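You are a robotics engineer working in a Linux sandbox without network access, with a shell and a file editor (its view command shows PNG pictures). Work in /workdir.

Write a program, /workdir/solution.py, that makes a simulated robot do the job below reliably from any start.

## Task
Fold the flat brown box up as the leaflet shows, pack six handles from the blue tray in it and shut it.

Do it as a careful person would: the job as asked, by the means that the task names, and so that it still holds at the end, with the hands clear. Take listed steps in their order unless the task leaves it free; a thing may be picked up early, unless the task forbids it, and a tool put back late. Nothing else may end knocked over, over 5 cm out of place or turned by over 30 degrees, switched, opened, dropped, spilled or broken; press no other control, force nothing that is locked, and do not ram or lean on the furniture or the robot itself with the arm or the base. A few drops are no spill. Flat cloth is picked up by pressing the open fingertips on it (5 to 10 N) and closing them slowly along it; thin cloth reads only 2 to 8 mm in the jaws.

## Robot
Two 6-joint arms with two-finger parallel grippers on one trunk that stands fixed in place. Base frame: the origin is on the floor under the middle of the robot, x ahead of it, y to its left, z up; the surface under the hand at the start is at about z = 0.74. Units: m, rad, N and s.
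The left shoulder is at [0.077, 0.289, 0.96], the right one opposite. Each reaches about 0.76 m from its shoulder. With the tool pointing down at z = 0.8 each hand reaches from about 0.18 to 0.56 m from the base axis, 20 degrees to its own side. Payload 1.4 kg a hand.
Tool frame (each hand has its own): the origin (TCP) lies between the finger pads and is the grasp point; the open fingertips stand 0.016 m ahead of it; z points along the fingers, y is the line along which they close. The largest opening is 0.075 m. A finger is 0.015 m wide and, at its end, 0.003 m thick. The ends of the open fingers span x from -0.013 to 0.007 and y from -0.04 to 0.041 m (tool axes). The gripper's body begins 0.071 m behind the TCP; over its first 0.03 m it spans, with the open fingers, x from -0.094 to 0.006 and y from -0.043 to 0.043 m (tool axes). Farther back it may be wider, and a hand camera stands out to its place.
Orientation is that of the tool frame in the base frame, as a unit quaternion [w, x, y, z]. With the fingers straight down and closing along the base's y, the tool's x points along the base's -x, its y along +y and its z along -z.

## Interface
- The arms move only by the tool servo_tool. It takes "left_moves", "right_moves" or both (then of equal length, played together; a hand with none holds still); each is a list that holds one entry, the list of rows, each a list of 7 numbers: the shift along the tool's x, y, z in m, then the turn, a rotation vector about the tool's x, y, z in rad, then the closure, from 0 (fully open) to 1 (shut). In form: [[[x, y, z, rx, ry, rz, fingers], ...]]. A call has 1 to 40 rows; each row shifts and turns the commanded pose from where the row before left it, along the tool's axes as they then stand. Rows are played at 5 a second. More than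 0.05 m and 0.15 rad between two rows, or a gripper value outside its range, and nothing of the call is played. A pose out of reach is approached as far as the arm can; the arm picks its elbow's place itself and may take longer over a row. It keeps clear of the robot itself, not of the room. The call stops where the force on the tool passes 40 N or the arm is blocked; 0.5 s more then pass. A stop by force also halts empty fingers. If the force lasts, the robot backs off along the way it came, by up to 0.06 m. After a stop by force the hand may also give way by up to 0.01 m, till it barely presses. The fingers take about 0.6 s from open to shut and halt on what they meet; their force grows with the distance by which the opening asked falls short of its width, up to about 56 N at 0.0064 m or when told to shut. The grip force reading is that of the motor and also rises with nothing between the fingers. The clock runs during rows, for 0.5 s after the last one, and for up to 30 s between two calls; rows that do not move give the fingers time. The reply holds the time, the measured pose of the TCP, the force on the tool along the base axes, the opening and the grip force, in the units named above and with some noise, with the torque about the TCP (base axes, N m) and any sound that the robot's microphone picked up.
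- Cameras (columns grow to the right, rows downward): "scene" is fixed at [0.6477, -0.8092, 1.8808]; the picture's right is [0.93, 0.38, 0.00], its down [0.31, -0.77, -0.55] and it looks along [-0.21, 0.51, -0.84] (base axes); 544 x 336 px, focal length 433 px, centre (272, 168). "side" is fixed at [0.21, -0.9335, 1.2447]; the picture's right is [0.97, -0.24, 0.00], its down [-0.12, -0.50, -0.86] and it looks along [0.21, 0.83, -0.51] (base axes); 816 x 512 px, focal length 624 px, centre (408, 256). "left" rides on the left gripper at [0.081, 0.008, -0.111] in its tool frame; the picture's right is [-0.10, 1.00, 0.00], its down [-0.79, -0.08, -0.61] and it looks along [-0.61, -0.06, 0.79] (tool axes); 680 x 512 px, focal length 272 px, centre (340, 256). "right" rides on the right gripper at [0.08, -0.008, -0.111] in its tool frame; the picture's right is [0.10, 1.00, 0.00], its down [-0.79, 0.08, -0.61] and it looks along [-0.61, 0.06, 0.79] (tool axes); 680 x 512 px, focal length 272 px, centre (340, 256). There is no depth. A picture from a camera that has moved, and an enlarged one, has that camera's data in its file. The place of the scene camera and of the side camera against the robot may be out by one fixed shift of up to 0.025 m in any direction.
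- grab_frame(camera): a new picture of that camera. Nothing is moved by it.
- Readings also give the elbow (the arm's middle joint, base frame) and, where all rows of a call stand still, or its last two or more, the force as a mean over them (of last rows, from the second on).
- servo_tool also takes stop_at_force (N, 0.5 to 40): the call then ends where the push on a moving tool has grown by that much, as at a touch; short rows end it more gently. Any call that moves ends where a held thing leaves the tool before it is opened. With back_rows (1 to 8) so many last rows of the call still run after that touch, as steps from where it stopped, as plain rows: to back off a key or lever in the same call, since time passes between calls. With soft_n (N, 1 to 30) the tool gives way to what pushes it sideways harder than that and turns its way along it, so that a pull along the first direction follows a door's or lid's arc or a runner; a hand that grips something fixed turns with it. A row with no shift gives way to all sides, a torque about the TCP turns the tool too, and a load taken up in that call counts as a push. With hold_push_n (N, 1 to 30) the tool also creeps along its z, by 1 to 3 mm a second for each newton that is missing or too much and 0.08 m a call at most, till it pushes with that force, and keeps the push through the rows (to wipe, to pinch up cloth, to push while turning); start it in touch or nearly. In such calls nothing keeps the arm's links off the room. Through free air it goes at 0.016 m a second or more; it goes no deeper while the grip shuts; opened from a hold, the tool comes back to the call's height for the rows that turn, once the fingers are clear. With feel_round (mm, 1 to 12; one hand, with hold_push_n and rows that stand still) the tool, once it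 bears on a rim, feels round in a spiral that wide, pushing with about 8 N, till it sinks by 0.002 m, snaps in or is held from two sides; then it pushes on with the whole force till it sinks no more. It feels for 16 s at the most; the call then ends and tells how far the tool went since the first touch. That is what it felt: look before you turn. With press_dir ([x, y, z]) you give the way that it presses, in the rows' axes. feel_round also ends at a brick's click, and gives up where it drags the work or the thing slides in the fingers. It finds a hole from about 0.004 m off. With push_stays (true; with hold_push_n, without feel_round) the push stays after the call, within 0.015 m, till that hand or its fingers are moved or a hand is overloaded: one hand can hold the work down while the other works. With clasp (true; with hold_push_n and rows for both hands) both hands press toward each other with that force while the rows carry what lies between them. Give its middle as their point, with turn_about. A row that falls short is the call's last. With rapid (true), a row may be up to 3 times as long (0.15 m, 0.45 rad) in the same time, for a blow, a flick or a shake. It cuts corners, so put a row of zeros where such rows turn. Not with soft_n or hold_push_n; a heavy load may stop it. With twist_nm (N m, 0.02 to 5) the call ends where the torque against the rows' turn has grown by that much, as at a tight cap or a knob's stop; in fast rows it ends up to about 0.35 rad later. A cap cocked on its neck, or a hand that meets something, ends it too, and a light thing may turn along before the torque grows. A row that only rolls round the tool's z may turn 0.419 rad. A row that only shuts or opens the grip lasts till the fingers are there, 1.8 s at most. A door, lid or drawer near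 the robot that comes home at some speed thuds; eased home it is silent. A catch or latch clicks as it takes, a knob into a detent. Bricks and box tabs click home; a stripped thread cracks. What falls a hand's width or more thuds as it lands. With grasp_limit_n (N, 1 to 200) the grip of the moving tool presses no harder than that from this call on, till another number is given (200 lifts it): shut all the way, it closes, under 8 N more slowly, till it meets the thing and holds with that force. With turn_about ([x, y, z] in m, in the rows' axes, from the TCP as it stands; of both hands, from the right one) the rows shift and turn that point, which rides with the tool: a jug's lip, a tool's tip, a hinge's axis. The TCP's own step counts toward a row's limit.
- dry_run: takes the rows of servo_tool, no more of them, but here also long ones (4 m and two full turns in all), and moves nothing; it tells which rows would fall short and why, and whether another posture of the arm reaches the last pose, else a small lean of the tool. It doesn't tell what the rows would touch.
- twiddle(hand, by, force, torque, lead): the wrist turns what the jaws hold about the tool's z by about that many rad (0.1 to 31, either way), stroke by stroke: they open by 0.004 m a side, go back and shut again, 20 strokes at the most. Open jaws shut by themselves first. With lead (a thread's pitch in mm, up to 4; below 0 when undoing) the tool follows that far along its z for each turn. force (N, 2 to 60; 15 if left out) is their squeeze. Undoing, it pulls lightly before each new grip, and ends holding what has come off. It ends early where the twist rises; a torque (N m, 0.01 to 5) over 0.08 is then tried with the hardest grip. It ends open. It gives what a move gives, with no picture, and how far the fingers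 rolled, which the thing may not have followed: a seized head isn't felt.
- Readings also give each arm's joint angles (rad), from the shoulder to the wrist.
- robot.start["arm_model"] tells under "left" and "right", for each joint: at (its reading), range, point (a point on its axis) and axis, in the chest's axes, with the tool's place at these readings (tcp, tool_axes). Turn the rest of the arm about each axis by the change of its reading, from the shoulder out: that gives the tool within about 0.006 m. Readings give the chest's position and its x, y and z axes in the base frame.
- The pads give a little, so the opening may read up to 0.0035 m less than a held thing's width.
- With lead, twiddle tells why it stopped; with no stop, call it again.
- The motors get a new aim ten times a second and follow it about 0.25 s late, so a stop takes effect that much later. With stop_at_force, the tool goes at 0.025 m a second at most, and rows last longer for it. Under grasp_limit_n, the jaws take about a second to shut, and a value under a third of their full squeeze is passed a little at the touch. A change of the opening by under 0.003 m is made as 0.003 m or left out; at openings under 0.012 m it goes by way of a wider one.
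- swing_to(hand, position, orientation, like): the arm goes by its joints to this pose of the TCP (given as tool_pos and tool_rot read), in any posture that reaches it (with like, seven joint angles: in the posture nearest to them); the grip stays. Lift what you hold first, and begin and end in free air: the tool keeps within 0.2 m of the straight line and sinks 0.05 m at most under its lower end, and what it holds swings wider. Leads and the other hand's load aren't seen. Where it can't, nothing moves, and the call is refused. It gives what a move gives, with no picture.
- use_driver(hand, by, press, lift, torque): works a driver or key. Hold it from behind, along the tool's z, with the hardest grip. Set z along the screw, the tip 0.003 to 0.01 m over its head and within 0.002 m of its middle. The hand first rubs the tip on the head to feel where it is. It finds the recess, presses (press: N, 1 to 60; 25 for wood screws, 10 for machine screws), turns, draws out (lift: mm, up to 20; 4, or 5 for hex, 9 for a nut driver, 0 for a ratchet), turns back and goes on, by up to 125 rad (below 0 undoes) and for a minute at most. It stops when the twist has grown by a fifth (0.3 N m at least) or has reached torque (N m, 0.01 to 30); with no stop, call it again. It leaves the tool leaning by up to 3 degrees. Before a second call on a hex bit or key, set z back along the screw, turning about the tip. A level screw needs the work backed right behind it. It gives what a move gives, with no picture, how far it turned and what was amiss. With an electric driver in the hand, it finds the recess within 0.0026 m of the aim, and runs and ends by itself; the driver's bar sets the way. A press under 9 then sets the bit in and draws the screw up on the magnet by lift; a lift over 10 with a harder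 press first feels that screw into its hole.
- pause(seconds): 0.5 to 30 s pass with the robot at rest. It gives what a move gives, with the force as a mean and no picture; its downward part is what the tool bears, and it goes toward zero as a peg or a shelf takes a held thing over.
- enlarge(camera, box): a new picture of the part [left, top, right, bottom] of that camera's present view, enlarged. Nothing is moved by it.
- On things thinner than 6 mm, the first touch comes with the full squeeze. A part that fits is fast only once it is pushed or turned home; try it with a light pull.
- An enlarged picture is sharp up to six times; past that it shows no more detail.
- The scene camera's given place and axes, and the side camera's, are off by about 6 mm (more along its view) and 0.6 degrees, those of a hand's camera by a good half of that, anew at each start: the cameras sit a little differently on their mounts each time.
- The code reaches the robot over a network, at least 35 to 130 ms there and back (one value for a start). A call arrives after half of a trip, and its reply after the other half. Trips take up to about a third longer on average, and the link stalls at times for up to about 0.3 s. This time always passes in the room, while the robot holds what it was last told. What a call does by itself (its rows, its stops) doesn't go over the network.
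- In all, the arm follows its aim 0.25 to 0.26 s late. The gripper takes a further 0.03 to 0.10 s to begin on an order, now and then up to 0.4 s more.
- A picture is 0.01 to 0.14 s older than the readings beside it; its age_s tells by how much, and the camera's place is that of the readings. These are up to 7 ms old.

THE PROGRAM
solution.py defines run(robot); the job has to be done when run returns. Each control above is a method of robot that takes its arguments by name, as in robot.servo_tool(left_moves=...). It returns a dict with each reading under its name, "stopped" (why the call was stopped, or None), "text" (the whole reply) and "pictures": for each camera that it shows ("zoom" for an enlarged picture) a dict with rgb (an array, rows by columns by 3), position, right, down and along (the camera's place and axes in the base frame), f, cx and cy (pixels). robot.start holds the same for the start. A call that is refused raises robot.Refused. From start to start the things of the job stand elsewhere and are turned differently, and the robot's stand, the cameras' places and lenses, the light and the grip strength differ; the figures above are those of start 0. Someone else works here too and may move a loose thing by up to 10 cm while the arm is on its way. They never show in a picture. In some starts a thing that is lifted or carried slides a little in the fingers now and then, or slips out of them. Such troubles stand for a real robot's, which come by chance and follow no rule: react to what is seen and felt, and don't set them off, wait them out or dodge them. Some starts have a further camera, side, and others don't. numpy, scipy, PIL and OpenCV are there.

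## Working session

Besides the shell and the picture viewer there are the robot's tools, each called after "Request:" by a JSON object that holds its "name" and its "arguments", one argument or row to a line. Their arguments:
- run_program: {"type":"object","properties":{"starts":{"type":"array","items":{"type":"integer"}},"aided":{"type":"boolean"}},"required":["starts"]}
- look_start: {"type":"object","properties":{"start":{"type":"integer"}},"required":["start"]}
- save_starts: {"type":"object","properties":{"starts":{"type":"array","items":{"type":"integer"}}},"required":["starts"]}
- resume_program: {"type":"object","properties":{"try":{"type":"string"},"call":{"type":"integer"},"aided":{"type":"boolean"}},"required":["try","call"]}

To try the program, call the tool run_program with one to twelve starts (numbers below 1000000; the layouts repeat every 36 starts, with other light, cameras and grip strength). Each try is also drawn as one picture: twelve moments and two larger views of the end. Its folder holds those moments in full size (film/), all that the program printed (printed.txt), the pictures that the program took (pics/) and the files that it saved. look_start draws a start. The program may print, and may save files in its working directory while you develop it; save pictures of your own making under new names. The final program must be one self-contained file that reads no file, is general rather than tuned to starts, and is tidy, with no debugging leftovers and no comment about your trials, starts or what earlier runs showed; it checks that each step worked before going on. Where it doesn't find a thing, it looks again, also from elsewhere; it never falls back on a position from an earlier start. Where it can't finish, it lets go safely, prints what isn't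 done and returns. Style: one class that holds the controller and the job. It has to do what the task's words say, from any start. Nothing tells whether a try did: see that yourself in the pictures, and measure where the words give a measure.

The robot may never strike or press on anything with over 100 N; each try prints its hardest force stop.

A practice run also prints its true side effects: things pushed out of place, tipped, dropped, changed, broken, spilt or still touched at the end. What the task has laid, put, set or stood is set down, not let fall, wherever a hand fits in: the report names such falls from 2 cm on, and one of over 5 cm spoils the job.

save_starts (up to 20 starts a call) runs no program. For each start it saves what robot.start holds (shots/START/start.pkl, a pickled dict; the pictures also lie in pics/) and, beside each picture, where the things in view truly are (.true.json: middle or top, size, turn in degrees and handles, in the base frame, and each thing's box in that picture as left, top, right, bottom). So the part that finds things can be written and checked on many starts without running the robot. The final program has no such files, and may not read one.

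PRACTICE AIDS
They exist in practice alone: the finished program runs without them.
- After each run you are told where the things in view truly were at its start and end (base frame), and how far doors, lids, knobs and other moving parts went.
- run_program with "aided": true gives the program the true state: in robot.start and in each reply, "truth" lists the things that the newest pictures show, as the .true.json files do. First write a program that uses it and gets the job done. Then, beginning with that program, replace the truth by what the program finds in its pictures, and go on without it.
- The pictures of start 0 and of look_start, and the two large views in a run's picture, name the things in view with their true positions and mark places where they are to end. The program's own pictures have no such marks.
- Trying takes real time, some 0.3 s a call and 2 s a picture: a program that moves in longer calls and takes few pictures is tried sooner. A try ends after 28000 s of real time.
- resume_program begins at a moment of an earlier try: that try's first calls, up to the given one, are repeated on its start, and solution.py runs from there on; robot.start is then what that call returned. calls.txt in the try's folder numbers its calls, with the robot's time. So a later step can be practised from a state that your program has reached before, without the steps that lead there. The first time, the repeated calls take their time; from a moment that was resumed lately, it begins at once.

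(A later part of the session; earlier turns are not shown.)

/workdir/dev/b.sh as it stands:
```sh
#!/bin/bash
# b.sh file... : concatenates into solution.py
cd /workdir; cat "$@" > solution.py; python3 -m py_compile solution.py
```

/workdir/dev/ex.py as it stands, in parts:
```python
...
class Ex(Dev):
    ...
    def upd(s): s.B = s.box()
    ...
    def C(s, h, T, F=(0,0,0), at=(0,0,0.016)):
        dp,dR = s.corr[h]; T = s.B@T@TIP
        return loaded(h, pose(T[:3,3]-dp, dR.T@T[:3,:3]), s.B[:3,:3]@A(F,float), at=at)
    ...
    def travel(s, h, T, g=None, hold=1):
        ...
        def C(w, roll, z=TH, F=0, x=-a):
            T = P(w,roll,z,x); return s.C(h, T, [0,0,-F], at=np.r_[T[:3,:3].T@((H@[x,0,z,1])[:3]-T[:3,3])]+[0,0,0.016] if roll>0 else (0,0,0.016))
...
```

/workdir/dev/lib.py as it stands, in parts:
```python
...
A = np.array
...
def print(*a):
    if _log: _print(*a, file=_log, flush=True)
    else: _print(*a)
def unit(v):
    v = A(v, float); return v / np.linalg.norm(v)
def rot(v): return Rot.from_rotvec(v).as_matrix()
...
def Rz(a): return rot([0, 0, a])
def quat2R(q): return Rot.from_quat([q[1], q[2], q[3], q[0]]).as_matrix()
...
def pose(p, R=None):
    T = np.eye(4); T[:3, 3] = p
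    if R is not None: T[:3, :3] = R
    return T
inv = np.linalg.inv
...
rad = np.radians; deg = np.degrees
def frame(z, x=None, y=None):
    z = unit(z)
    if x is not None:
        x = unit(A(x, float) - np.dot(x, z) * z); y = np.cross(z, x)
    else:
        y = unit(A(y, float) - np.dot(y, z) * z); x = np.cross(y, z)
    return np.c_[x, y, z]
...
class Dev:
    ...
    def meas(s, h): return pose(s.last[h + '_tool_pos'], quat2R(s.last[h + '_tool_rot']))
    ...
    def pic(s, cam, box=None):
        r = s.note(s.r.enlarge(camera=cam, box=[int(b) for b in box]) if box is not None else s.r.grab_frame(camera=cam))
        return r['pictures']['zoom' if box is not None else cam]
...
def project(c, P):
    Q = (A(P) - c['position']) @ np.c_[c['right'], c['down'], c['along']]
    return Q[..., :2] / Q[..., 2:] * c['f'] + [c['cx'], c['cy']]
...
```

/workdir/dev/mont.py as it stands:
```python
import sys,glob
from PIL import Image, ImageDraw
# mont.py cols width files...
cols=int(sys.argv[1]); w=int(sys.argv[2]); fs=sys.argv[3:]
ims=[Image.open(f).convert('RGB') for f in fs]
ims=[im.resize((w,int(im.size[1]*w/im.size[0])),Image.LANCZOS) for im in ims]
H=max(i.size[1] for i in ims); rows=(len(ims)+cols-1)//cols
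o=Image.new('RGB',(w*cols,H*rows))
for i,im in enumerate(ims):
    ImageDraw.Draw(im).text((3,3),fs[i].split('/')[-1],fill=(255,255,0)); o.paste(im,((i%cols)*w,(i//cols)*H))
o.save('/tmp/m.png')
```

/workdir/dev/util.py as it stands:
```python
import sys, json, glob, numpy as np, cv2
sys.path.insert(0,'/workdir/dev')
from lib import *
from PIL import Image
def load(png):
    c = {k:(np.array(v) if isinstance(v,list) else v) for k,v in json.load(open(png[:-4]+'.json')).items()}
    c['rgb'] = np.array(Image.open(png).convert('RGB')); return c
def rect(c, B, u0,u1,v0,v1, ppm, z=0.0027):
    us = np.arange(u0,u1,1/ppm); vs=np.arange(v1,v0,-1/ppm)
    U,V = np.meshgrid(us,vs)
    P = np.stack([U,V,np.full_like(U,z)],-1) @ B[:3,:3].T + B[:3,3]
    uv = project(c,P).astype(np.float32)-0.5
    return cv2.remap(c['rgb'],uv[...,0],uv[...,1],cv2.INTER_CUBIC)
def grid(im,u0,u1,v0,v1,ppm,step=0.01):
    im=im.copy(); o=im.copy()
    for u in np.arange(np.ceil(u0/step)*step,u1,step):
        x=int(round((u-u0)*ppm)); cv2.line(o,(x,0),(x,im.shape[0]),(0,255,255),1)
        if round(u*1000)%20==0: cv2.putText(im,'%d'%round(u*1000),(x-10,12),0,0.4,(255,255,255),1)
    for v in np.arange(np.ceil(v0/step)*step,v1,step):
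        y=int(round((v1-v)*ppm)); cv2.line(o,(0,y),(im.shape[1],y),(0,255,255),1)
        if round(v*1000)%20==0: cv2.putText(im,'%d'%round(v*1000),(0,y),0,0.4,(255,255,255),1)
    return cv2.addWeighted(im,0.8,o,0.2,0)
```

```bash
cd /workdir; cat > /tmp/t.py <<'EOF'
import sys; sys.path.insert(0,'/workdir/dev')
from util import *
for s in range(20):
    st=pickle.load(open(f'shots/{s}/start.pkl','rb'))
    o=[]
    for h in ('left','right'):
        c=st['pictures'][h]; T=pose(st[h+'_tool_pos'],quat2R(st[h+'_tool_rot'])); C=inv(T)@pose(c['position'],np.c_[c['right'],c['down'],c['along']])
        o.append('%s %s %s f%.1f %s gap %.1f'%(np.round(C[:3,3]*1000,1),np.round(C[:3,2],3),np.round(C[:3,0],2),c['f'],c['rgb'].shape[:2],st[h+'_finger_gap']*1000))
    print(s,*o)
EOF
python3 /tmp/t.py; python3 dev/mont.py 3 680 shots/{12,5,6}/pics/000_right.png shots/{12,5,6}/pics/000_left.png
```

```text
0 [  80.7    8.2 -110.9] [-0.61  -0.058  0.791] [-0.1  1.  -0. ] f272.2 (512, 680) gap 75.1 [  80.1   -7.1 -110.6] [-0.608  0.059  0.792] [0.1 1.  0. ] f272.2 (512, 680) gap 75.1
1 [  80.7    7.8 -110.6] [-0.609 -0.062  0.791] [-0.1  1.   0. ] f272.2 (512, 680) gap 75.2 [  80.8   -7.6 -110.3] [-0.609  0.058  0.791] [0.1 1.  0. ] f272.2 (512, 680) gap 75.2
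2 [  80.3    8.6 -110.9] [-0.609 -0.06   0.791] [-0.1  1.   0. ] f272.2 (512, 680) gap 75.0 [  79.7   -7.6 -110.3] [-0.609  0.059  0.791] [0.1 1.  0. ] f272.2 (512, 680) gap 75.0
3 [  80.5    8.2 -110.8] [-0.609 -0.061  0.791] [-0.1  1.   0. ] f272.2 (512, 680) gap 75.2 [  80.2   -7.4 -110.3] [-0.609  0.059  0.791] [0.1 1.  0. ] f272.2 (512, 680) gap 75.2
4 [  80.6    7.8 -110.7] [-0.611 -0.058  0.79 ] [-0.1  1.  -0. ] f272.2 (512, 680) gap 75.0 [  80.6   -7.7 -110.6] [-0.61  0.06  0.79] [ 0.1  1.  -0. ] f272.2 (512, 680) gap 75.0
5 [  80.6    7.6 -110.7] [-0.608 -0.059  0.792] [-0.1  1.  -0. ] f272.2 (512, 680) gap 75.2 [  80.7   -7.4 -110.3] [-0.609  0.058  0.791] [0.1 1.  0. ] f272.2 (512, 680) gap 75.2
6 [  80.6    7.4 -110.6] [-0.61 -0.06  0.79] [-0.1  1.  -0. ] f272.2 (512, 680) gap 75.0 [  80.9   -8.7 -110.2] [-0.609  0.06   0.791] [ 0.1  1.  -0. ] f272.2 (512, 680) gap 75.0
7 [  80.2    7.8 -110.8] [-0.609 -0.06   0.791] [-0.1  1.   0. ] f272.2 (512, 680) gap 75.0 [  80.6   -8.2 -110.1] [-0.609  0.058  0.791] [0.1 1.  0. ] f272.2 (512, 680) gap 75.0
8 [  80.9    8.1 -110.9] [-0.61 -0.06  0.79] [-0.1  1.   0. ] f272.2 (512, 680) gap 75.0 [  80.1   -7.4 -110.5] [-0.609  0.059  0.791] [0.1 1.  0. ] f272.2 (512, 680) gap 75.0
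9 [  80.1    7.5 -110.5] [-0.609 -0.059  0.791] [-0.1  1.  -0. ] f272.2 (512, 680) gap 74.9 [  81.    -8.3 -110.3] [-0.609  0.06   0.791] [0.1 1.  0. ] f272.2 (512, 680) gap 74.9
10 [  80.4    7.6 -110.8] [-0.607 -0.061  0.792] [-0.1  1.   0. ] f272.2 (512, 680) gap 75.0 [  81.2   -8.3 -110.1] [-0.608  0.059  0.791] [0.1 1.  0. ] f272.2 (512, 680) gap 75.0
11 [  80.3    8.2 -110.8] [-0.609 -0.059  0.791] [-0.1  1.  -0. ] f272.2 (512, 680) gap 74.9 [  80.    -7.4 -110.1] [-0.609  0.06   0.791] [ 0.1  1.  -0. ] f272.2 (512, 680) gap 74.9
12 [  80.1    7.8 -110.7] [-0.609 -0.06   0.791] [-0.1  1.  -0. ] f272.2 (512, 680) gap 75.1 [  80.2   -8.1 -110.3] [-0.609  0.058  0.791] [0.1 1.  0. ] f272.2 (512, 680) gap 75.1
13 [  80.2    7.6 -110.8] [-0.609 -0.06   0.791] [-0.1  1.   0. ] f272.2 (512, 680) gap 75.0 [  80.8   -8.  -110.7] [-0.609  0.059  0.791] [0.1 1.  0. ] f272.2 (512, 680) gap 75.0
14 [  80.8    7.8 -111.1] [-0.61  -0.058  0.79 ] [-0.1  1.  -0. ] f272.2 (512, 680) gap 75.1 [  80.5   -7.4 -110.4] [-0.611  0.06   0.79 ] [ 0.1  1.  -0. ] f272.2 (512, 680) gap 75.1
15 [  80.1    7.5 -110.8] [-0.608 -0.057  0.792] [-0.1  1.  -0. ] f272.2 (512, 680) gap 75.1 [  80.1   -8.3 -109.1] [-0.608  0.06   0.791] [ 0.1  1.  -0. ] f272.2 (512, 680) gap 75.1
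16 [  80.4    8.  -110.7] [-0.61 -0.06  0.79] [-0.1  1.  -0. ] f272.2 (512, 680) gap 75.2 [  80.2   -8.3 -110.4] [-0.609  0.059  0.791] [0.1 1.  0. ] f272.2 (512, 680) gap 75.2
17 [  81.     7.7 -110.9] [-0.609 -0.062  0.791] [-0.1  1.   0. ] f272.2 (512, 680) gap 75.0 [  81.3   -7.3 -110.4] [-0.61   0.058  0.79 ] [0.09 1.   0.  ] f272.2 (512, 680) gap 75.0
18 [  80.5    8.1 -111. ] [-0.608 -0.06   0.791] [-0.1  1.  -0. ] f272.2 (512, 680) gap 75.0 [  79.9   -8.  -110.4] [-0.608  0.06   0.791] [ 0.1  1.  -0. ] f272.2 (512, 680) gap 75.0
19 [  80.7    7.8 -111.1] [-0.61  -0.059  0.79 ] [-0.1  1.  -0. ] f272.2 (512, 680) gap 75.1 [  81.    -7.2 -110.5] [-0.611  0.06   0.79 ] [0.1 1.  0. ] f272.2 (512, 680) gap 75.1
```

View /tmp/m.png

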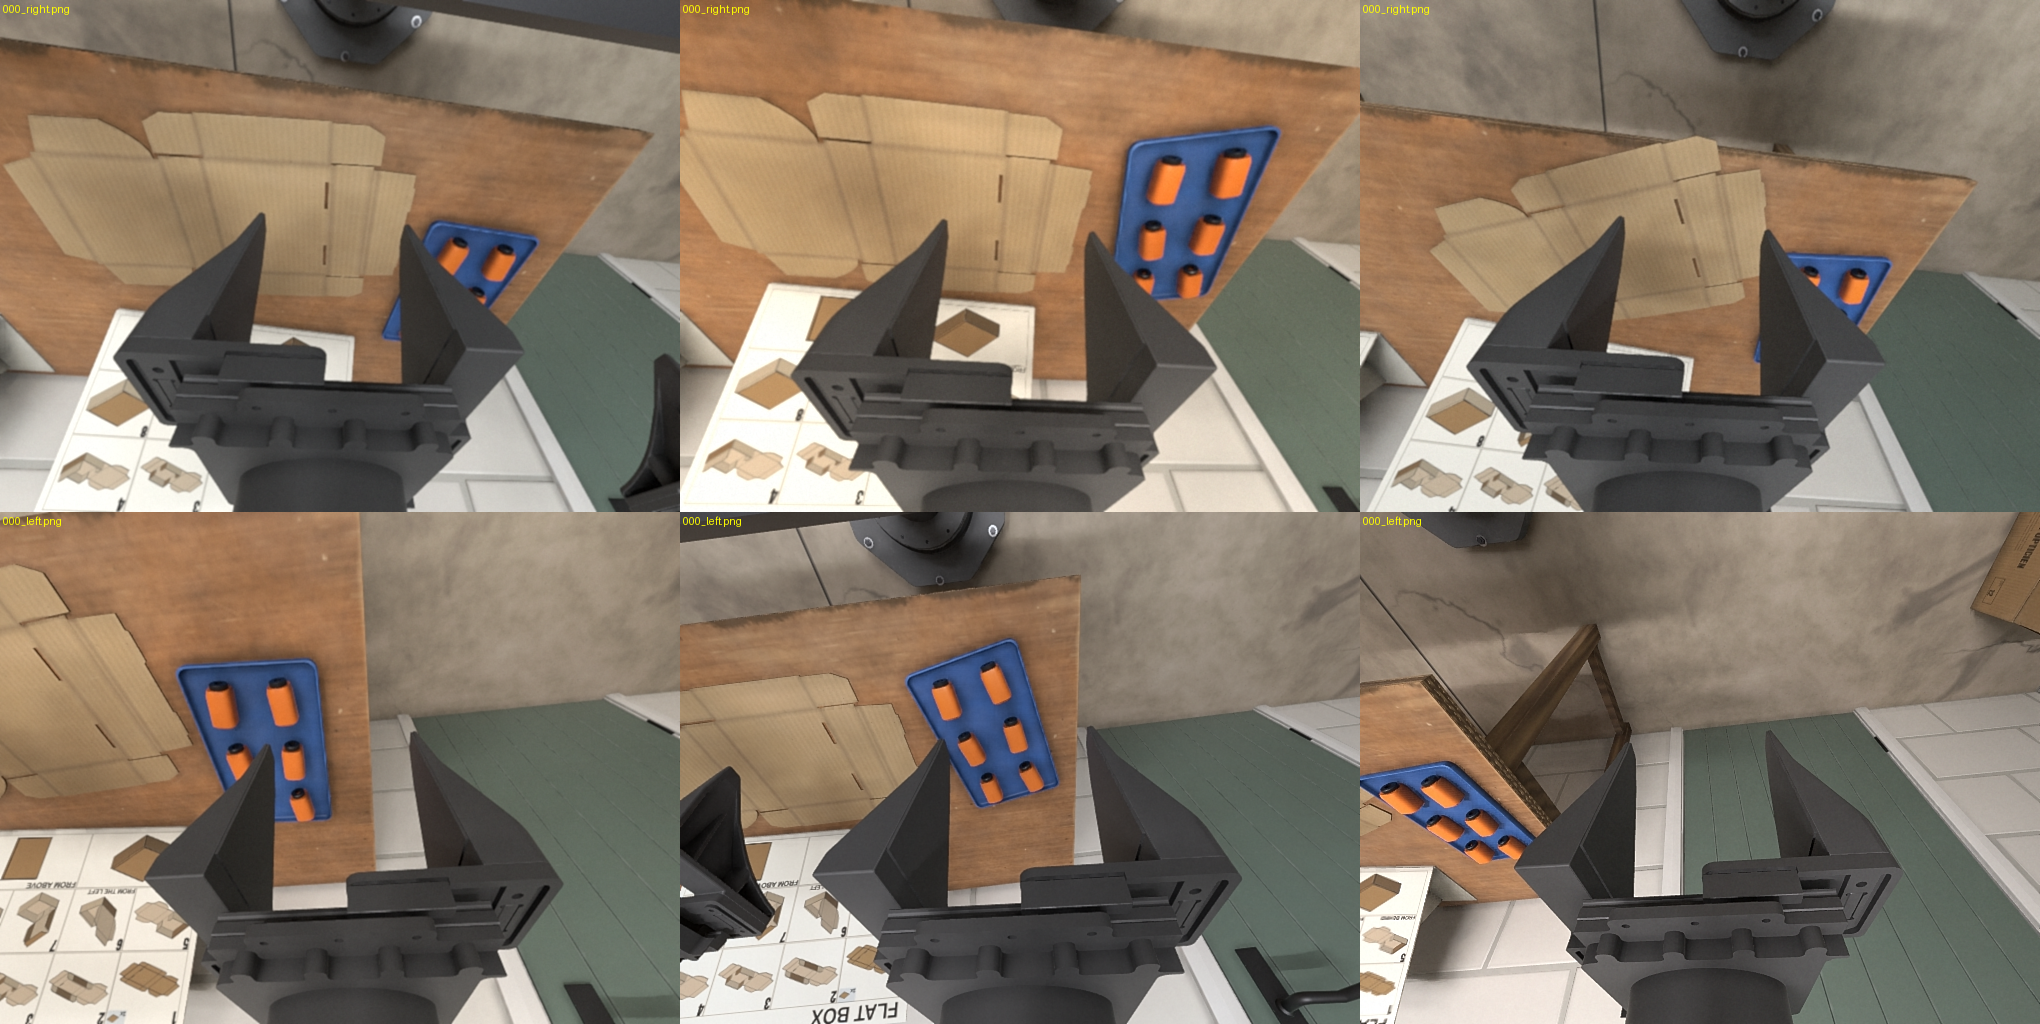

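```bash
cd /workdir; cat > /tmp/t.py <<'EOF'
import sys; sys.path.insert(0,'/workdir/dev')
from util import *
ims={}
for h in ('left','right'):
    acc=[]
    for s in range(20):
        st=pickle.load(open(f'shots/{s}/start.pkl','rb')); acc.append(st['pictures'][h]['rgb'].astype(float))
    ims[h]=np.median(acc,0).astype(np.uint8)
st=pickle.load(open(f'shots/5/start.pkl','rb')); c=st['pictures']['right']; T=pose(st['right_tool_pos'],quat2R(st['right_tool_rot']))
def crop(im):
    o=cv2.resize(np.clip(im[200:420,100:560].astype(float)**0.7*5.5,0,255).astype(np.uint8),None,fx=4,fy=4,interpolation=cv2.INTER_CUBIC); return o
o=crop(c['rgb'])
for sg in (1,-1):
    for P in ([.007,.0375,.016],[-.008,.0375,.016],[.007,.04,.016],[.007,.0375,-.054],[.007,.0615,-.054],[-.07,.0375,-.054],[.007,.0455,-.014]):
        p=A(P)*[1,sg,1]; u,v=project(c,T[:3,:3]@p+T[:3,3]); cv2.circle(o,(int((u-100)*4),int((v-200)*4)),4,(255,0,0),-1)
for x in range(100,560,20): cv2.putText(o,str(x),((x-100)*4,12),0,.4,(255,255,0)); cv2.line(o,((x-100)*4,12),((x-100)*4,25),(255,255,0))
for y in range(200,420,20): cv2.putText(o,str(y),(0,(y-200)*4),0,.4,(255,255,0)); cv2.line(o,(25,(y-200)*4),(40,(y-200)*4),(255,255,0))
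Image.fromarray(o).save('/tmp/m.png')
EOF
python3 /tmp/t.py
```

```text
(no output)
```

View /tmp/m.png

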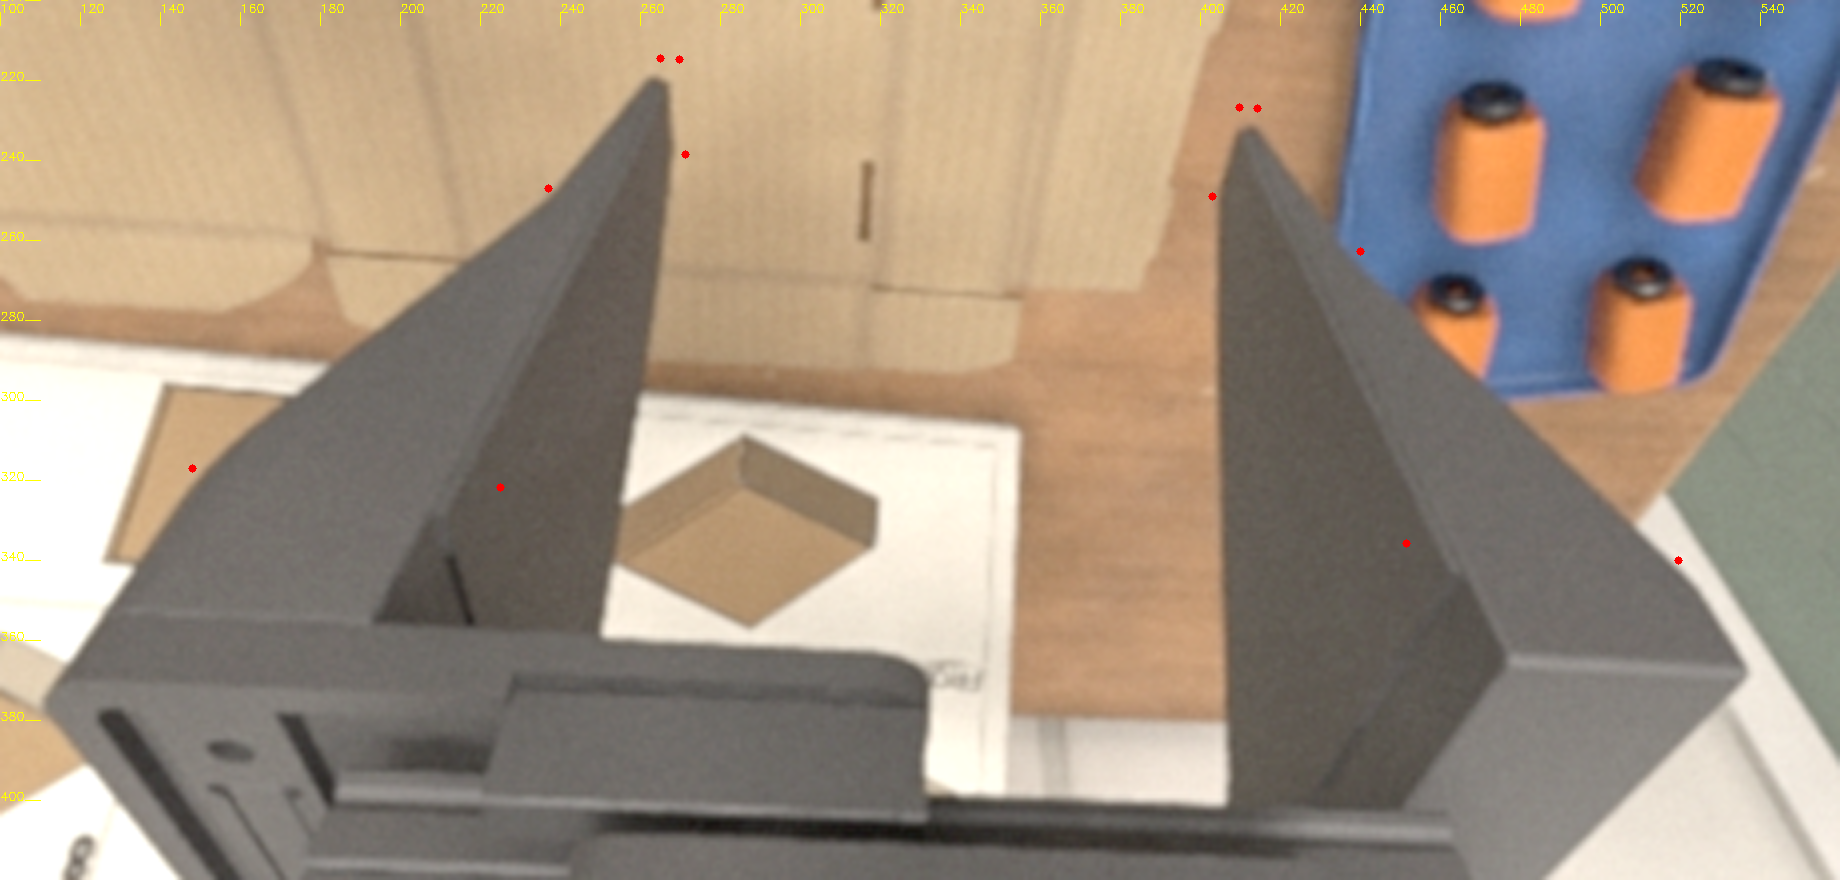

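```bash
cd /workdir; cat > /tmp/fing.py <<'EOF'
import sys; sys.path.insert(0,'/workdir/dev')
from util import *
from scipy.ndimage import map_coordinates
from scipy.optimize import least_squares
def poly(p):
    return A([[.007,p[0],-.062],[.007,p[1],-.052],[.007,p[2],-.033],[.007,p[3],-.014],[.007,p[4],p[5]],[.007,0,p[5]],[p[6],0,p[5]],[p[7],0,-.01],[p[8],0,-.04]])
CNT=[2,5,5,8,2,4,6,6]
def pts(p,gap):
    V=poly(p); P=[];D=[]
    for sg in (1,-1):
        W=(V+[0,gap/2,0])*[1,sg,1]
        for a,b,n in zip(W,W[1:],CNT):
            for t in (np.arange(n)+.5)/n: P.append(a+(b-a)*t); D.append(unit(b-a)*sg)
    return A(P),A(D)
def proj(C,P,c): 
    Q=(P-C[:3,3])@C[:3,:3]; return Q[:,:2]/Q[:,2:]*c['f']+[c['cx'],c['cy']]
def adj(C,x): return pose(C[:3,3]+x[:3],C[:3,:3]@rot(x[3:]))
def search(im,uv,n,rg):
    s=np.arange(-rg-3,rg+3.01,.5); q=uv[:,None]+s[None,:,None]*n[:,None]-.5
    pr=map_coordinates(im,[q[...,1],q[...,0]],order=1,mode='nearest')
    g=cv2.filter2D(pr,-1,(np.r_[-np.ones(3),0,np.ones(3)]/3)[None]); g[:,:5]=0; g[:,-5:]=0
    j=np.clip(g.argmax(1),1,len(s)-2); i=np.arange(len(j)); a,b,d=g[i,j-1],g[i,j],g[i,j+1]
    return uv+n*(s[j]+.25*(a-d)/np.minimum(a-2*b+d,-1e-6))[:,None], b
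data=[]
for s in range(20):
    st=pickle.load(open(f'shots/{s}/start.pkl','rb'))
    for h in ('left','right'):
        c=st['pictures'][h]; T=pose(st[h+'_tool_pos'],quat2R(st[h+'_tool_rot'])); C=inv(T)@pose(c['position'],np.c_[c['right'],c['down'],c['along']])
        C=pose([.0805,.0079*(1 if h=='left' else -1),-.1106],C[:3,:3])
        data.append(dict(s=s,h=h,c=c,C=C,x=np.zeros(6),im=cv2.GaussianBlur(c['rgb'].max(2).astype(np.float32),(0,0),.6)))
p=A([.024,.022,.0145,.0075,.002,.016,-.007,-.03,-.057])
SIG=np.r_[[.0025]*3,[.0045]*3]
for it,rg in enumerate((14,10,6,4,3,3,3,3,3)):
    P,D=pts(p,.075)
    for d in data:
        C=adj(d['C'],d['x']); uv=proj(C,P,d['c']); t=proj(C,P+D*1e-4,d['c'])-uv; t/=np.linalg.norm(t,axis=1,keepdims=True); n=np.c_[-t[:,1],t[:,0]]
        d['tg'],g=search(d['im'],uv,n,rg); d['n']=n; d['ok']=g>12
    def res(d,P,x): return np.sum((proj(adj(d['C'],x),P,d['c'])-d['tg'])*d['n'],1)
    for k in range(3):
        # joint Gauss-Newton
        P,_=pts(p,.075); rows=[];rhs=[]; N=9+6*len(data)
        dP=[pts(p+e,.075)[0] for e in np.eye(9)*1e-5]
        Hs=np.zeros((N,N)); b=np.zeros(N)
        for i,d in enumerate(data):
            r=res(d,P,d['x']); J=np.c_[A([(res(d,q,d['x'])-r)/1e-5 for q in dP]).T, A([(res(d,P,d['x']+e)-r)/1e-5 for e in np.eye(6)*1e-5]).T]
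            w=d['ok']/(1+(r/max(.4,rg/6))**2)/0.6**2; ix=np.r_[0:9,9+6*i:15+6*i]
            Hs[np.ix_(ix,ix)]+=J.T@(J*w[:,None]); b[ix]+=J.T@(w*r); k6=ix[9:]; Hs[k6,k6]+=1/SIG**2; b[k6]+=d['x']/SIG**2; d['r']=r
        x=-np.linalg.solve(Hs+np.eye(N)*1e2,b); p+=x[:9]
        for i,d in enumerate(data): d['x']=d['x']+x[9+6*i:15+6*i]
print(np.round(p*1000,2))
for d in data: print(d['s'],d['h'],np.round(d['x'][:3]*1000,1),np.round(deg(d['x'][3:]),2),d['ok'].sum(),np.round(np.median(abs(d['r'][d['ok']])),2), (abs(d['r'][d['ok']])<1).sum())
for h in ('left','right'):
    X=A([d['x'] for d in data if d['h']==h]); print(h,np.round(X.mean(0)*1000,2),np.round(X.std(0)*1000,2))
print(np.round(np.median([np.where(d['ok'],d['r'],0) for d in data],0),1))
for h in ('left','right'): print(np.round(np.mean([d['C'] for d in data if d['h']==h],0),4))
EOF
python3 /tmp/fing.py
```

```text
[ 23.33  23.42  15.61   7.54   2.61  13.14  -5.07 -22.79 -42.25]
0 left [0.6 7.6 0.5] [-0.17  0.08 -0.08] 74 0.11 69
0 right [-3.9  3.  -1.5] [0.1  0.2  0.33] 73 0.1 69
1 left [-5.9  1.7  2. ] [-0.04  0.04  0.03] 58 0.1 55
1 right [-4.8  0.9  4.5] [0.05 0.12 0.02] 75 0.08 72
2 left [ 3.9 -0.6 -6.1] [-0.06 -0.14 -0.04] 56 0.17 51
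2 right [ 1.1 -4.2 -7.3] [-0.15 -0.21 -0.29] 74 0.12 71
3 left [ 3.8 -0.6  1.1] [-0.09 -0.1   0.09] 69 0.15 67
3 right [ 3.  -2.2 -5. ] [ 0.16 -0.01 -0.08] 75 0.13 71
4 left [ 6.5  1.6 -7.3] [ 0.08 -0.13 -0.06] 75 0.14 69
4 right [ 1.1 -0.8  0.8] [0.07 0.08 0.26] 76 0.12 70
5 left [-2.   1.6  0. ] [-0.04  0.04  0.02] 73 0.13 69
5 right [0.4 0.4 1. ] [0.17 0.29 0.2 ] 74 0.12 69
6 left [ 4.1  1.6 -5.6] [ 0.02 -0.15 -0.2 ] 66 0.11 60
6 right [ 0.8  2.6 -0.6] [-0.01  0.14 -0.4 ] 74 0.15 69
7 left [-0.1 -1.6 -2.8] [ 0.03 -0.19 -0.29] 67 0.13 63
7 right [ 2.2  3.  -7. ] [-0.14  0.24  0.16] 75 0.1 71
8 left [-0.  -1.1 -2.4] [-0.05 -0.13 -0.08] 62 0.15 56
8 right [ 1.1  2.  -3.1] [0.06 0.3  0.34] 74 0.12 71
9 left [1.6 0.3 0.2] [ 0.18 -0.01 -0.02] 48 0.15 44
9 right [ 0.4  2.1 -3.9] [ 0.04  0.06 -0.11] 74 0.11 69
10 left [-1.9 -2.  -1.1] [ 0.07 -0.15 -0.  ] 70 0.13 65
10 right [ 0.6  0.4 -2.4] [-0.18  0.26  0.23] 73 0.11 68
11 left [ 0.5 -1.8 -5.9] [-0.13 -0.32 -0.23] 74 0.12 71
11 right [ 1.   0.7 -2.1] [ 0.14  0.07 -0.2 ] 73 0.12 71
12 left [ 1.   0.3 -0.3] [ 0.24 -0.13 -0.04] 71 0.12 68
12 right [-0.5  2.3 -3.4] [0.06 0.31 0.26] 73 0.12 68
13 left [ 0.8 -0.9 -0.7] [-0.01 -0.21 -0.11] 71 0.14 64
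13 right [-3.8 -1.1  3.4] [-0.08  0.06  0.27] 74 0.14 70
14 left [ 0.9  0.4 -0.3] [-0.02 -0.14 -0.21] 64 0.14 61
14 right [-1.8  5.4 -2.6] [ 0.39  0.12 -0.32] 74 0.13 72
15 left [ 5.4 -1.3 -8.1] [-0.11 -0.31 -0.17] 73 0.1 69
15 right [  2.6   2.2 -11. ] [-0.21  0.17  0.19] 74 0.12 71
16 left [ 0.1  0.9 -0.3] [ 0.14 -0.13 -0.18] 66 0.18 59
16 right [ 1.3 -1.  -2.9] [-0.05  0.15  0.2 ] 74 0.11 69
17 left [ 1.9  2.8 -4.5] [-0.03 -0.04  0.04] 72 0.1 69
17 right [-0.   2.1 -1. ] [0.21 0.17 0.02] 75 0.1 71
18 left [-3.8 -1.   7.4] [-0.01 -0.18 -0.16] 75 0.12 73
18 right [ 2.9 -1.7 -2.6] [-0.07 -0.07 -0.34] 75 0.13 73
19 left [ 4.5  0.4 -5.8] [ 0.03 -0.1   0.02] 69 0.1 67
19 right [ 0.6 -0.9  1.1] [ 0.39  0.05 -0.09] 73 0.18 69
left [ 1.09  0.41 -2.    0.   -2.11 -1.45] [3.   2.11 3.7  1.75 1.75 1.81]
right [ 0.22  0.75 -2.28  0.83  2.17  0.57] [2.16 2.18 3.54 2.86 2.22 4.16]
[-0.2 -0.8  0.1 -0.1 -0.   0.   0.1  0.   0.  -0.   0.  -0.1  0.   0.   0.  -0.  -0.  -0.1 -0.  -0.  -0.1  0.5 -0.1 -0.  -0.1  0.   0.2  0.  -0.1 -0.3 -0.2
  0.1  0.2  0.1  0.2  0.4  0.4  0.  -0.3 -1.1  0.1 -0.1 -0.1 -0.   0.1  0.1  0.   0.  -0.  -0.   0.   0.   0.   0.   0.   0.   0.   0.  -0.1  0.4 -0.1 -0.1
 -0.1  0.   0.2  0.  -0.1 -0.3 -0.1  0.   0.1  0.2  0.3  0.3  0.3  0. ]
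[[-0.0977 -0.787  -0.6091  0.0805]
 [ 0.9952 -0.0773 -0.0597  0.0079]
 [-0.0002 -0.612   0.7908 -0.1106]
 [ 0.      0.      0.      1.    ]]
[[ 0.0971 -0.7871 -0.6092  0.0805]
 [ 0.9953  0.077   0.0592 -0.0079]
 [ 0.0003 -0.6121  0.7908 -0.1106]
 [ 0.      0.      0.      1.    ]]
```

```bash
cd /workdir; cat > /tmp/t.py <<'EOF'
import sys; sys.path.insert(0,'/workdir/dev')
from util import *
S=[]
for s in range(20):
    th={}
    for f in glob.glob(f'shots/{s}/pics/*.true.json'):
        for t in json.load(open(f))['things']:
            if t['name'].startswith('flat'): th[t['name'][15:]]=t
    pts={}
    for k,t in th.items():
        for key in ('centre','pivot','top'):
            if key in t: pts[k,key]=A(t[key])
        for i,hh in enumerate(t.get('handles',[])): pts[k,'h%d'%i]=A(hh)
    S.append([pts,pose(th['']['centre'][:2]+[0.74],Rz(rad(th['']['yaw']-180)))])
for it in range(10):
    acc={}
    for pts,B in S:
        for k,p in pts.items(): acc.setdefault(k,[]).append((inv(B)@np.r_[p,1])[:3])
    M={k:np.mean(v,0) for k,v in acc.items()}
    for s in S:
        pts,B=s; X=A([M[k][:2] for k in pts]); Y=A([p[:2] for p in pts.values()]); x=X-X.mean(0); y=Y-Y.mean(0)
        a=np.arctan2(np.sum(x[:,0]*y[:,1]-x[:,1]*y[:,0]),np.sum(x*y)); R=Rz(a); s[1]=pose([*(Y.mean(0)-R[:2,:2]@X.mean(0)),0.74],R)
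for k in sorted(M): print(k,np.round(M[k]*1000,1),len(acc[k]))
pickle.dump([s[1] for s in S],open('/workdir/dev/trueB.pkl','wb'))
EOF
python3 /tmp/t.py; grep -h "" runs/016_start12/pics/122_zoom.true.json 2>/dev/null | head -c 1500; ls runs/016_start12/pics | tail -4
```

```text
('', 'centre') [0. 0. 1.] 20
('back wall', 'centre') [   0.4 -100.9    1. ] 15
('back wall', 'pivot') [  0.4 -76.6   1. ] 15
('front wall', 'centre') [ -0.4 100.8   1. ] 20
('front wall', 'pivot') [-0.2 76.5  1. ] 20
('inner wall', 'centre') [ -0.5 155.1   1.1] 19
('inner wall', 'h0') [ -0.4 170.7   1.1] 19
('inner wall', 'pivot') [ -0.5 131.5   1.1] 19
('inside', 'top') [ 0.1 -1.7  3. ] 20
('left front ear', 'centre') [110.5 102.8   1. ] 8
('left front ear', 'h0') [100.5 125.5   1. ] 8
('left front ear', 'pivot') [110.8  73.6   1. ] 8
('left side', 'centre') [111.1   0.4   1. ] 3
('left side', 'pivot') [86.5  0.3  1. ] 3
('lid', 'centre') [   0.6 -196.4    1. ] 1
('lid', 'pivot') [   0.8 -124.6    1. ] 1
('right back ear', 'centre') [-110.1 -100.6    1. ] 18
('right back ear', 'h0') [-105.7 -121.1    1. ] 18
('right back ear', 'pivot') [-111.   -73.6    1. ] 18
('right front ear', 'centre') [-110.7  102.1    1. ] 20
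('right front ear', 'h0') [-106.6  124.9    1.1] 20
('right front ear', 'pivot') [-111.5   72.7    1. ] 20
('right lid wing', 'centre') [ -99.5 -199.7    1. ] 6
('right lid wing', 'h0') [-113.2 -210.7    1. ] 6
('right lid wing', 'pivot') [ -81.3 -196.6    1. ] 6
('right side', 'centre') [-110.5   -0.4    1. ] 20
('right side', 'pivot') [-86.5  -0.4   1. ] 20
('wall top', 'centre') [ -0.5 128.1   1.1] 20
('wall top', 'pivot') [ -0.3 124.7   1.1] 20
111_zoom.json
111_zoom.png
122_zoom.json
122_zoom.png
```

```bash
cd /workdir; cat > dev/e9.py <<'EOF'
def run(robot):
    d = Ex(robot); out=[]
    def shot(h):
        c=d.pic(h); d.pic('scene'); d.upd(); out.append(dict(h=h,M=d.meas(h),gap=d.last[h+'_finger_gap'],c=c,things=dict(d.things)))
    for p,z,x in (([-0.08,0,0.07],[0,0,-1],[0,-1,0]),([0,0,0.12],[0,0,-1],[1,0,0]),([0,-0.12,0.10],[0,0,-1],[0,-1,0]),([0.0,-0.2,0.08],[0,0,-1],[1,0,0]),([0,0.1,0.08],[0,0.1,-1],[0,-1,0]),([0.09,-0.1,0.07],[0,0,-1],[1,-1,0])):
        d.travel('right', d.C('right', pose(p,frame(z,x=x))), g=0, hold=2); shot('right')
    d.travel('right', d.park['right'])
    for p,z,x in (([0,0.14,0.07],[0,-0.4,-1],[1,0,0]),([-0.09,0.1,0.07],[0,-0.2,-1],[0,1,0])):
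        d.travel('left', d.C('left', pose(p,frame(z,x=x))), g=0, hold=2); shot('left')
    pickle.dump(out,open('shots.pkl','wb'))
EOF
dev/b.sh dev/lib.py dev/vis0.py dev/ex.py dev/e9.py
```

```text
(no output)
```

Request:
{"name": "resume_program", "arguments": {
  "try": "017_start12",
  "call": 65,
  "aided": true
}}

```text
start 12: the program ran to its end; ended at 137 s after 26 calls; force stops 1, the hardest at 40 N; side effects: none; picture: runs/018_start12/film.png
truly, at the start (base frame, m): flat brown box middle [0.395, -0.096, 0.741], turned -176.0 degrees; handle middle [0.409, 0.228, 0.757], turned -89.0 degrees; flat brown box inside top [0.395, -0.097, 0.743], turned -176.0 degrees; handle middle [0.579, 0.219, 0.757], turned -85.0 degrees; handle middle [0.405, 0.156, 0.757], turned -99.0 degrees; handle middle [0.49, 0.152, 0.757], turned -88.0 degrees; handle middle [0.494, 0.224, 0.757], turned -96.0 degrees; handle middle [0.575, 0.147, 0.757], turned -95.0 degrees; flat brown box right front ear middle [0.278, 0.0, 0.741], turned to -0.0 degrees (shut 90.0, open 0.0); flat brown box right side middle [0.284, -0.103, 0.741], turned to 0.0 degrees (shut 90.0, open 0.0); flat brown box front wall middle [0.388, 0.005, 0.741], turned to -0.0 degrees (shut 90.0, open 0.0); flat brown box wall top middle [0.386, 0.032, 0.741], turned to -0.0 degrees (shut 90.0, open 0.0); flat brown box inner wall middle [0.385, 0.059, 0.741], turned to 0.0 degrees (shut 90.0, open 0.0); blue tray middle [0.492, 0.187, 0.746], turned -93.0 degrees; flat brown box right back ear middle [0.291, -0.203, 0.741], turned to 0.0 degrees (shut 90.0, open 0.0); flat brown box back wall middle [0.401, -0.196, 0.741], turned to -0.0 degrees (shut 90.0, open 0.0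)
truly, at the end (base frame, m): flat brown box middle [0.411, -0.101, 0.742], turned 179.0 degrees; handle middle [0.409, 0.228, 0.757], turned -89.0 degrees; flat brown box inside top [0.411, -0.103, 0.743], turned 179.0 degrees; handle middle [0.579, 0.219, 0.757], turned -85.0 degrees; handle middle [0.405, 0.156, 0.757], turned -99.0 degrees; handle middle [0.49, 0.152, 0.757], turned -88.0 degrees; handle middle [0.494, 0.224, 0.757], turned -96.0 degrees; handle middle [0.575, 0.147, 0.757], turned -95.0 degrees; flat brown box right front ear middle [0.319, 0.002, 0.764], turned to -0.0 degrees (shut 90.0, open 0.0); flat brown box front wall middle [0.412, -0.001, 0.742], turned to 0.2 degrees (shut 90.0, open 0.0); flat brown box wall top middle [0.413, 0.027, 0.742], turned to -0.1 degrees (shut 90.0, open 0.0); flat brown box right side middle [0.318, -0.101, 0.765], turned to 73.2 degrees (shut 90.0, open 0.0); flat brown box inner wall middle [0.413, 0.054, 0.742], turned to -0.0 degrees (shut 90.0, open 0.0); flat brown box left front ear middle [0.505, 0.0, 0.765], turned to -6.7 degrees (shut 90.0, open 0.0); flat brown box left side middle [0.5, -0.102, 0.766], turned to 84.2 degrees (shut 90.0, open 0.0); flat brown box right lid wing middle [0.309, -0.3, 0.742], turned to 0.0 degrees (shut 90.0, open 0.0)
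truly, parts that move: flat brown box right front ear turns from 90 (shut) to 0 (open) degrees: -0 at the start, -0 to 0.2 on the way, -0 at the end; flat brown box right side turns from 90 (shut) to 0 (open) degrees: 0 at the start, 0 to 125.9 on the way, 73.2 at the end; flat brown box front wall turns from 90 (shut) to 0 (open) degrees: -0 at the start, -0 to 0.8 on the way, 0.2 at the end; flat brown box wall top turns from 90 (shut) to 0 (open) degrees: -0 at the start, -0.1 to -0 on the way, -0.1 at the end; flat brown box inner wall turns from 90 (shut) to 0 (open) degrees: 0 at the start, 0 to 0 on the way, -0 at the end; flat brown box right back ear turns from 90 (shut) to 0 (open) degrees: 0 at the start, 0 to 0.1 on the way, -0 at the end; flat brown box back wall turns from 90 (shut) to 0 (open) degrees: -0 at the start, -0.2 to 0.6 on the way, -0 at the end; flat brown box right lid wing turns from 90 (shut) to 0 (open) degrees: 0 at the start, 0 to 0 on the way, 0 at the end
```

```bash
cd /workdir; R=$(ls -d runs/* | tail -1); cat $R/log.txt; ls $R; python3 dev/mont.py 3 660 $(ls $R/pics/*_right.png $R/pics/*_left.png | sort | tail -8)
```

```text
NOTE ['stops so far: 1, the hardest at 40 N']
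INFEASIBLE right [ 0.5727  0.4285  1.7231  0.9885 -0.001  -2.5182] 0.13539984277316275
NOTE ['right hand out of reach, approached as far as the arm can: row 9 (row 9: joint 6 at its end (1 is at the shoulder); short by 0.007 m and 0.14 rad)', 'stops so far: 1, the hardest at 40 N']
NOTE ['stops so far: 1, the hardest at 40 N']
INFEASIBLE right [-0.0024  0.2835  2.1044  0.752  -0.     -3.0934] 0.20830469084983988
NOTE ['right hand out of reach, approached as far as the arm can: row 6 (row 6: joint 6 at its end (1 is at the shoulder); short by 0.008 m and 0.14 rad)', 'stops so far: 1, the hardest at 40 N']
NOTE ['stops so far: 1, the hardest at 40 N']
NOTE ['stops so far: 1, the hardest at 40 N']
NOTE ['stops so far: 1, the hardest at 40 N']
INFEASIBLE left [-0.5547  0.4809  1.9287  0.53   -0.3247  2.5711] 0.17315872861358006
NOTE ['left hand out of reach, approached as far as the arm can: row 19 (row 19: joint 6 at its end (1 is at the shoulder); short by 0.015 m and 0.157 rad)', 'stops so far: 1, the hardest at 40 N']
NOTE ['stops so far: 1, the hardest at 40 N']
calls.txt
film
film.png
log.txt
pics
printed.txt
shots.pkl
solution.py
```

View /tmp/m.png

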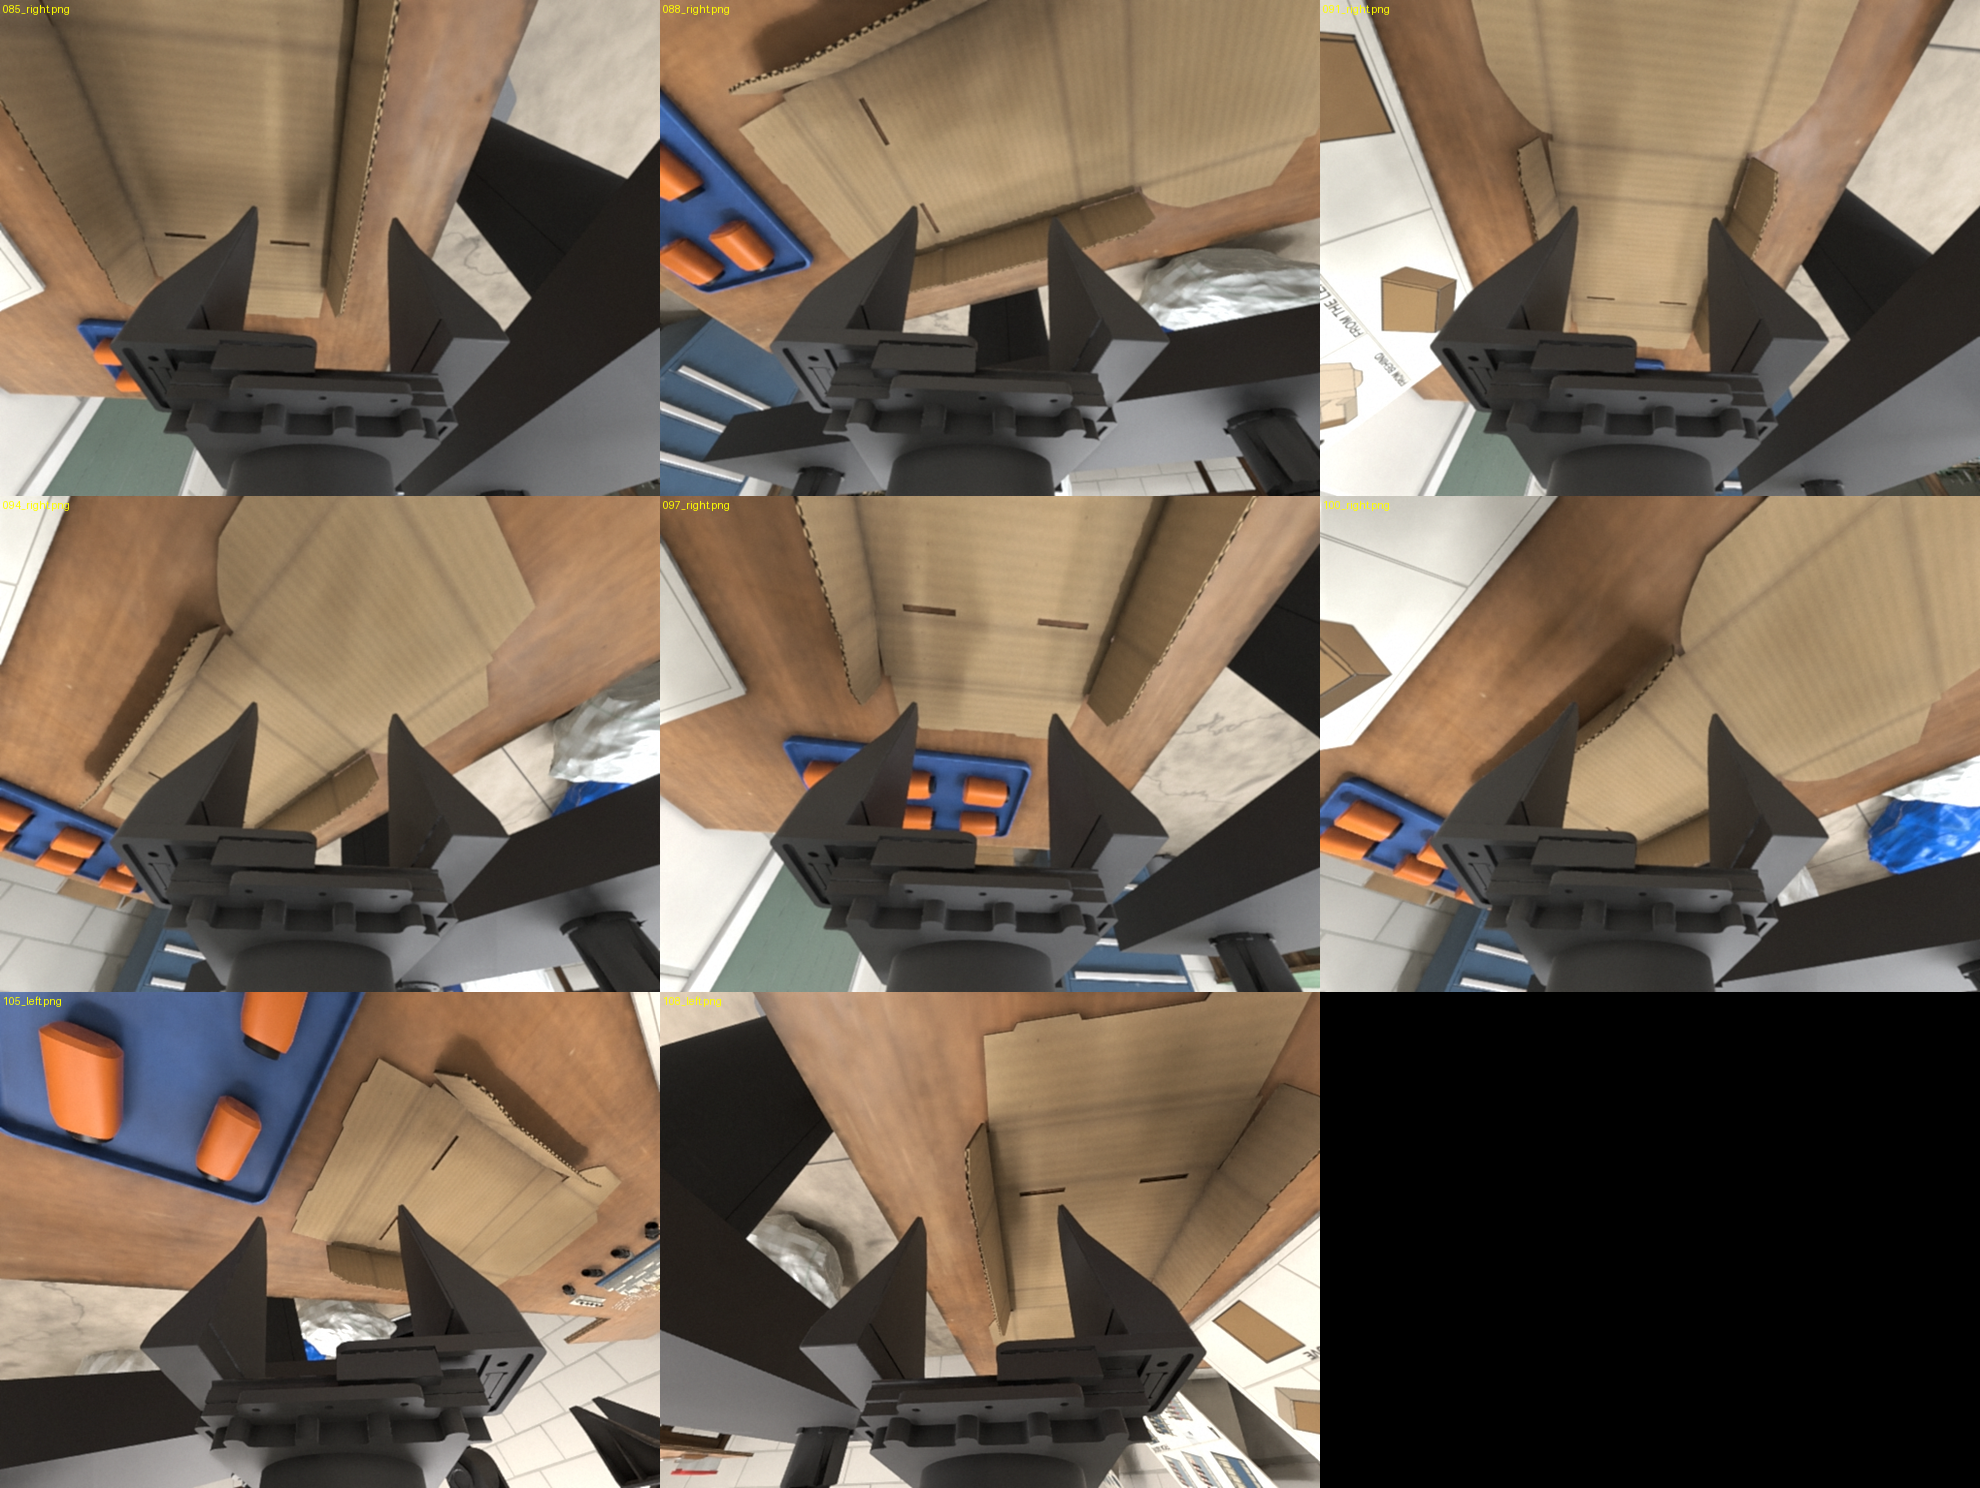

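```bash
cd /workdir; cat > /tmp/t.py <<'EOF'
import sys; sys.path.insert(0,'/workdir/dev')
from util import *
fs=['runs/018_start12/pics/%s.png'%n for n in ('085_right','091_right','105_left')]+['shots/6/pics/000_right.png','shots/7/pics/000_right.png','shots/19/pics/000_scene.png']
T=[]
for f in fs:
    im=cv2.GaussianBlur(np.array(Image.open(f).convert('RGB')).astype(np.float32),(0,0),0.9); im=cv2.resize(im,(680,512))
    R,G,B=im[...,0],im[...,1],im[...,2]
    h=(G-(R+B)/2)/np.maximum(R-B,8)
    T.append(cv2.applyColorMap(np.clip((h+0.3)/0.6*255,0,255).astype(np.uint8),cv2.COLORMAP_TURBO)[...,::-1])
Image.fromarray(np.vstack([np.hstack(T[:3]),np.hstack(T[3:])])).save('/tmp/m.png')
EOF
python3 /tmp/t.py
```

```text
(no output)
```

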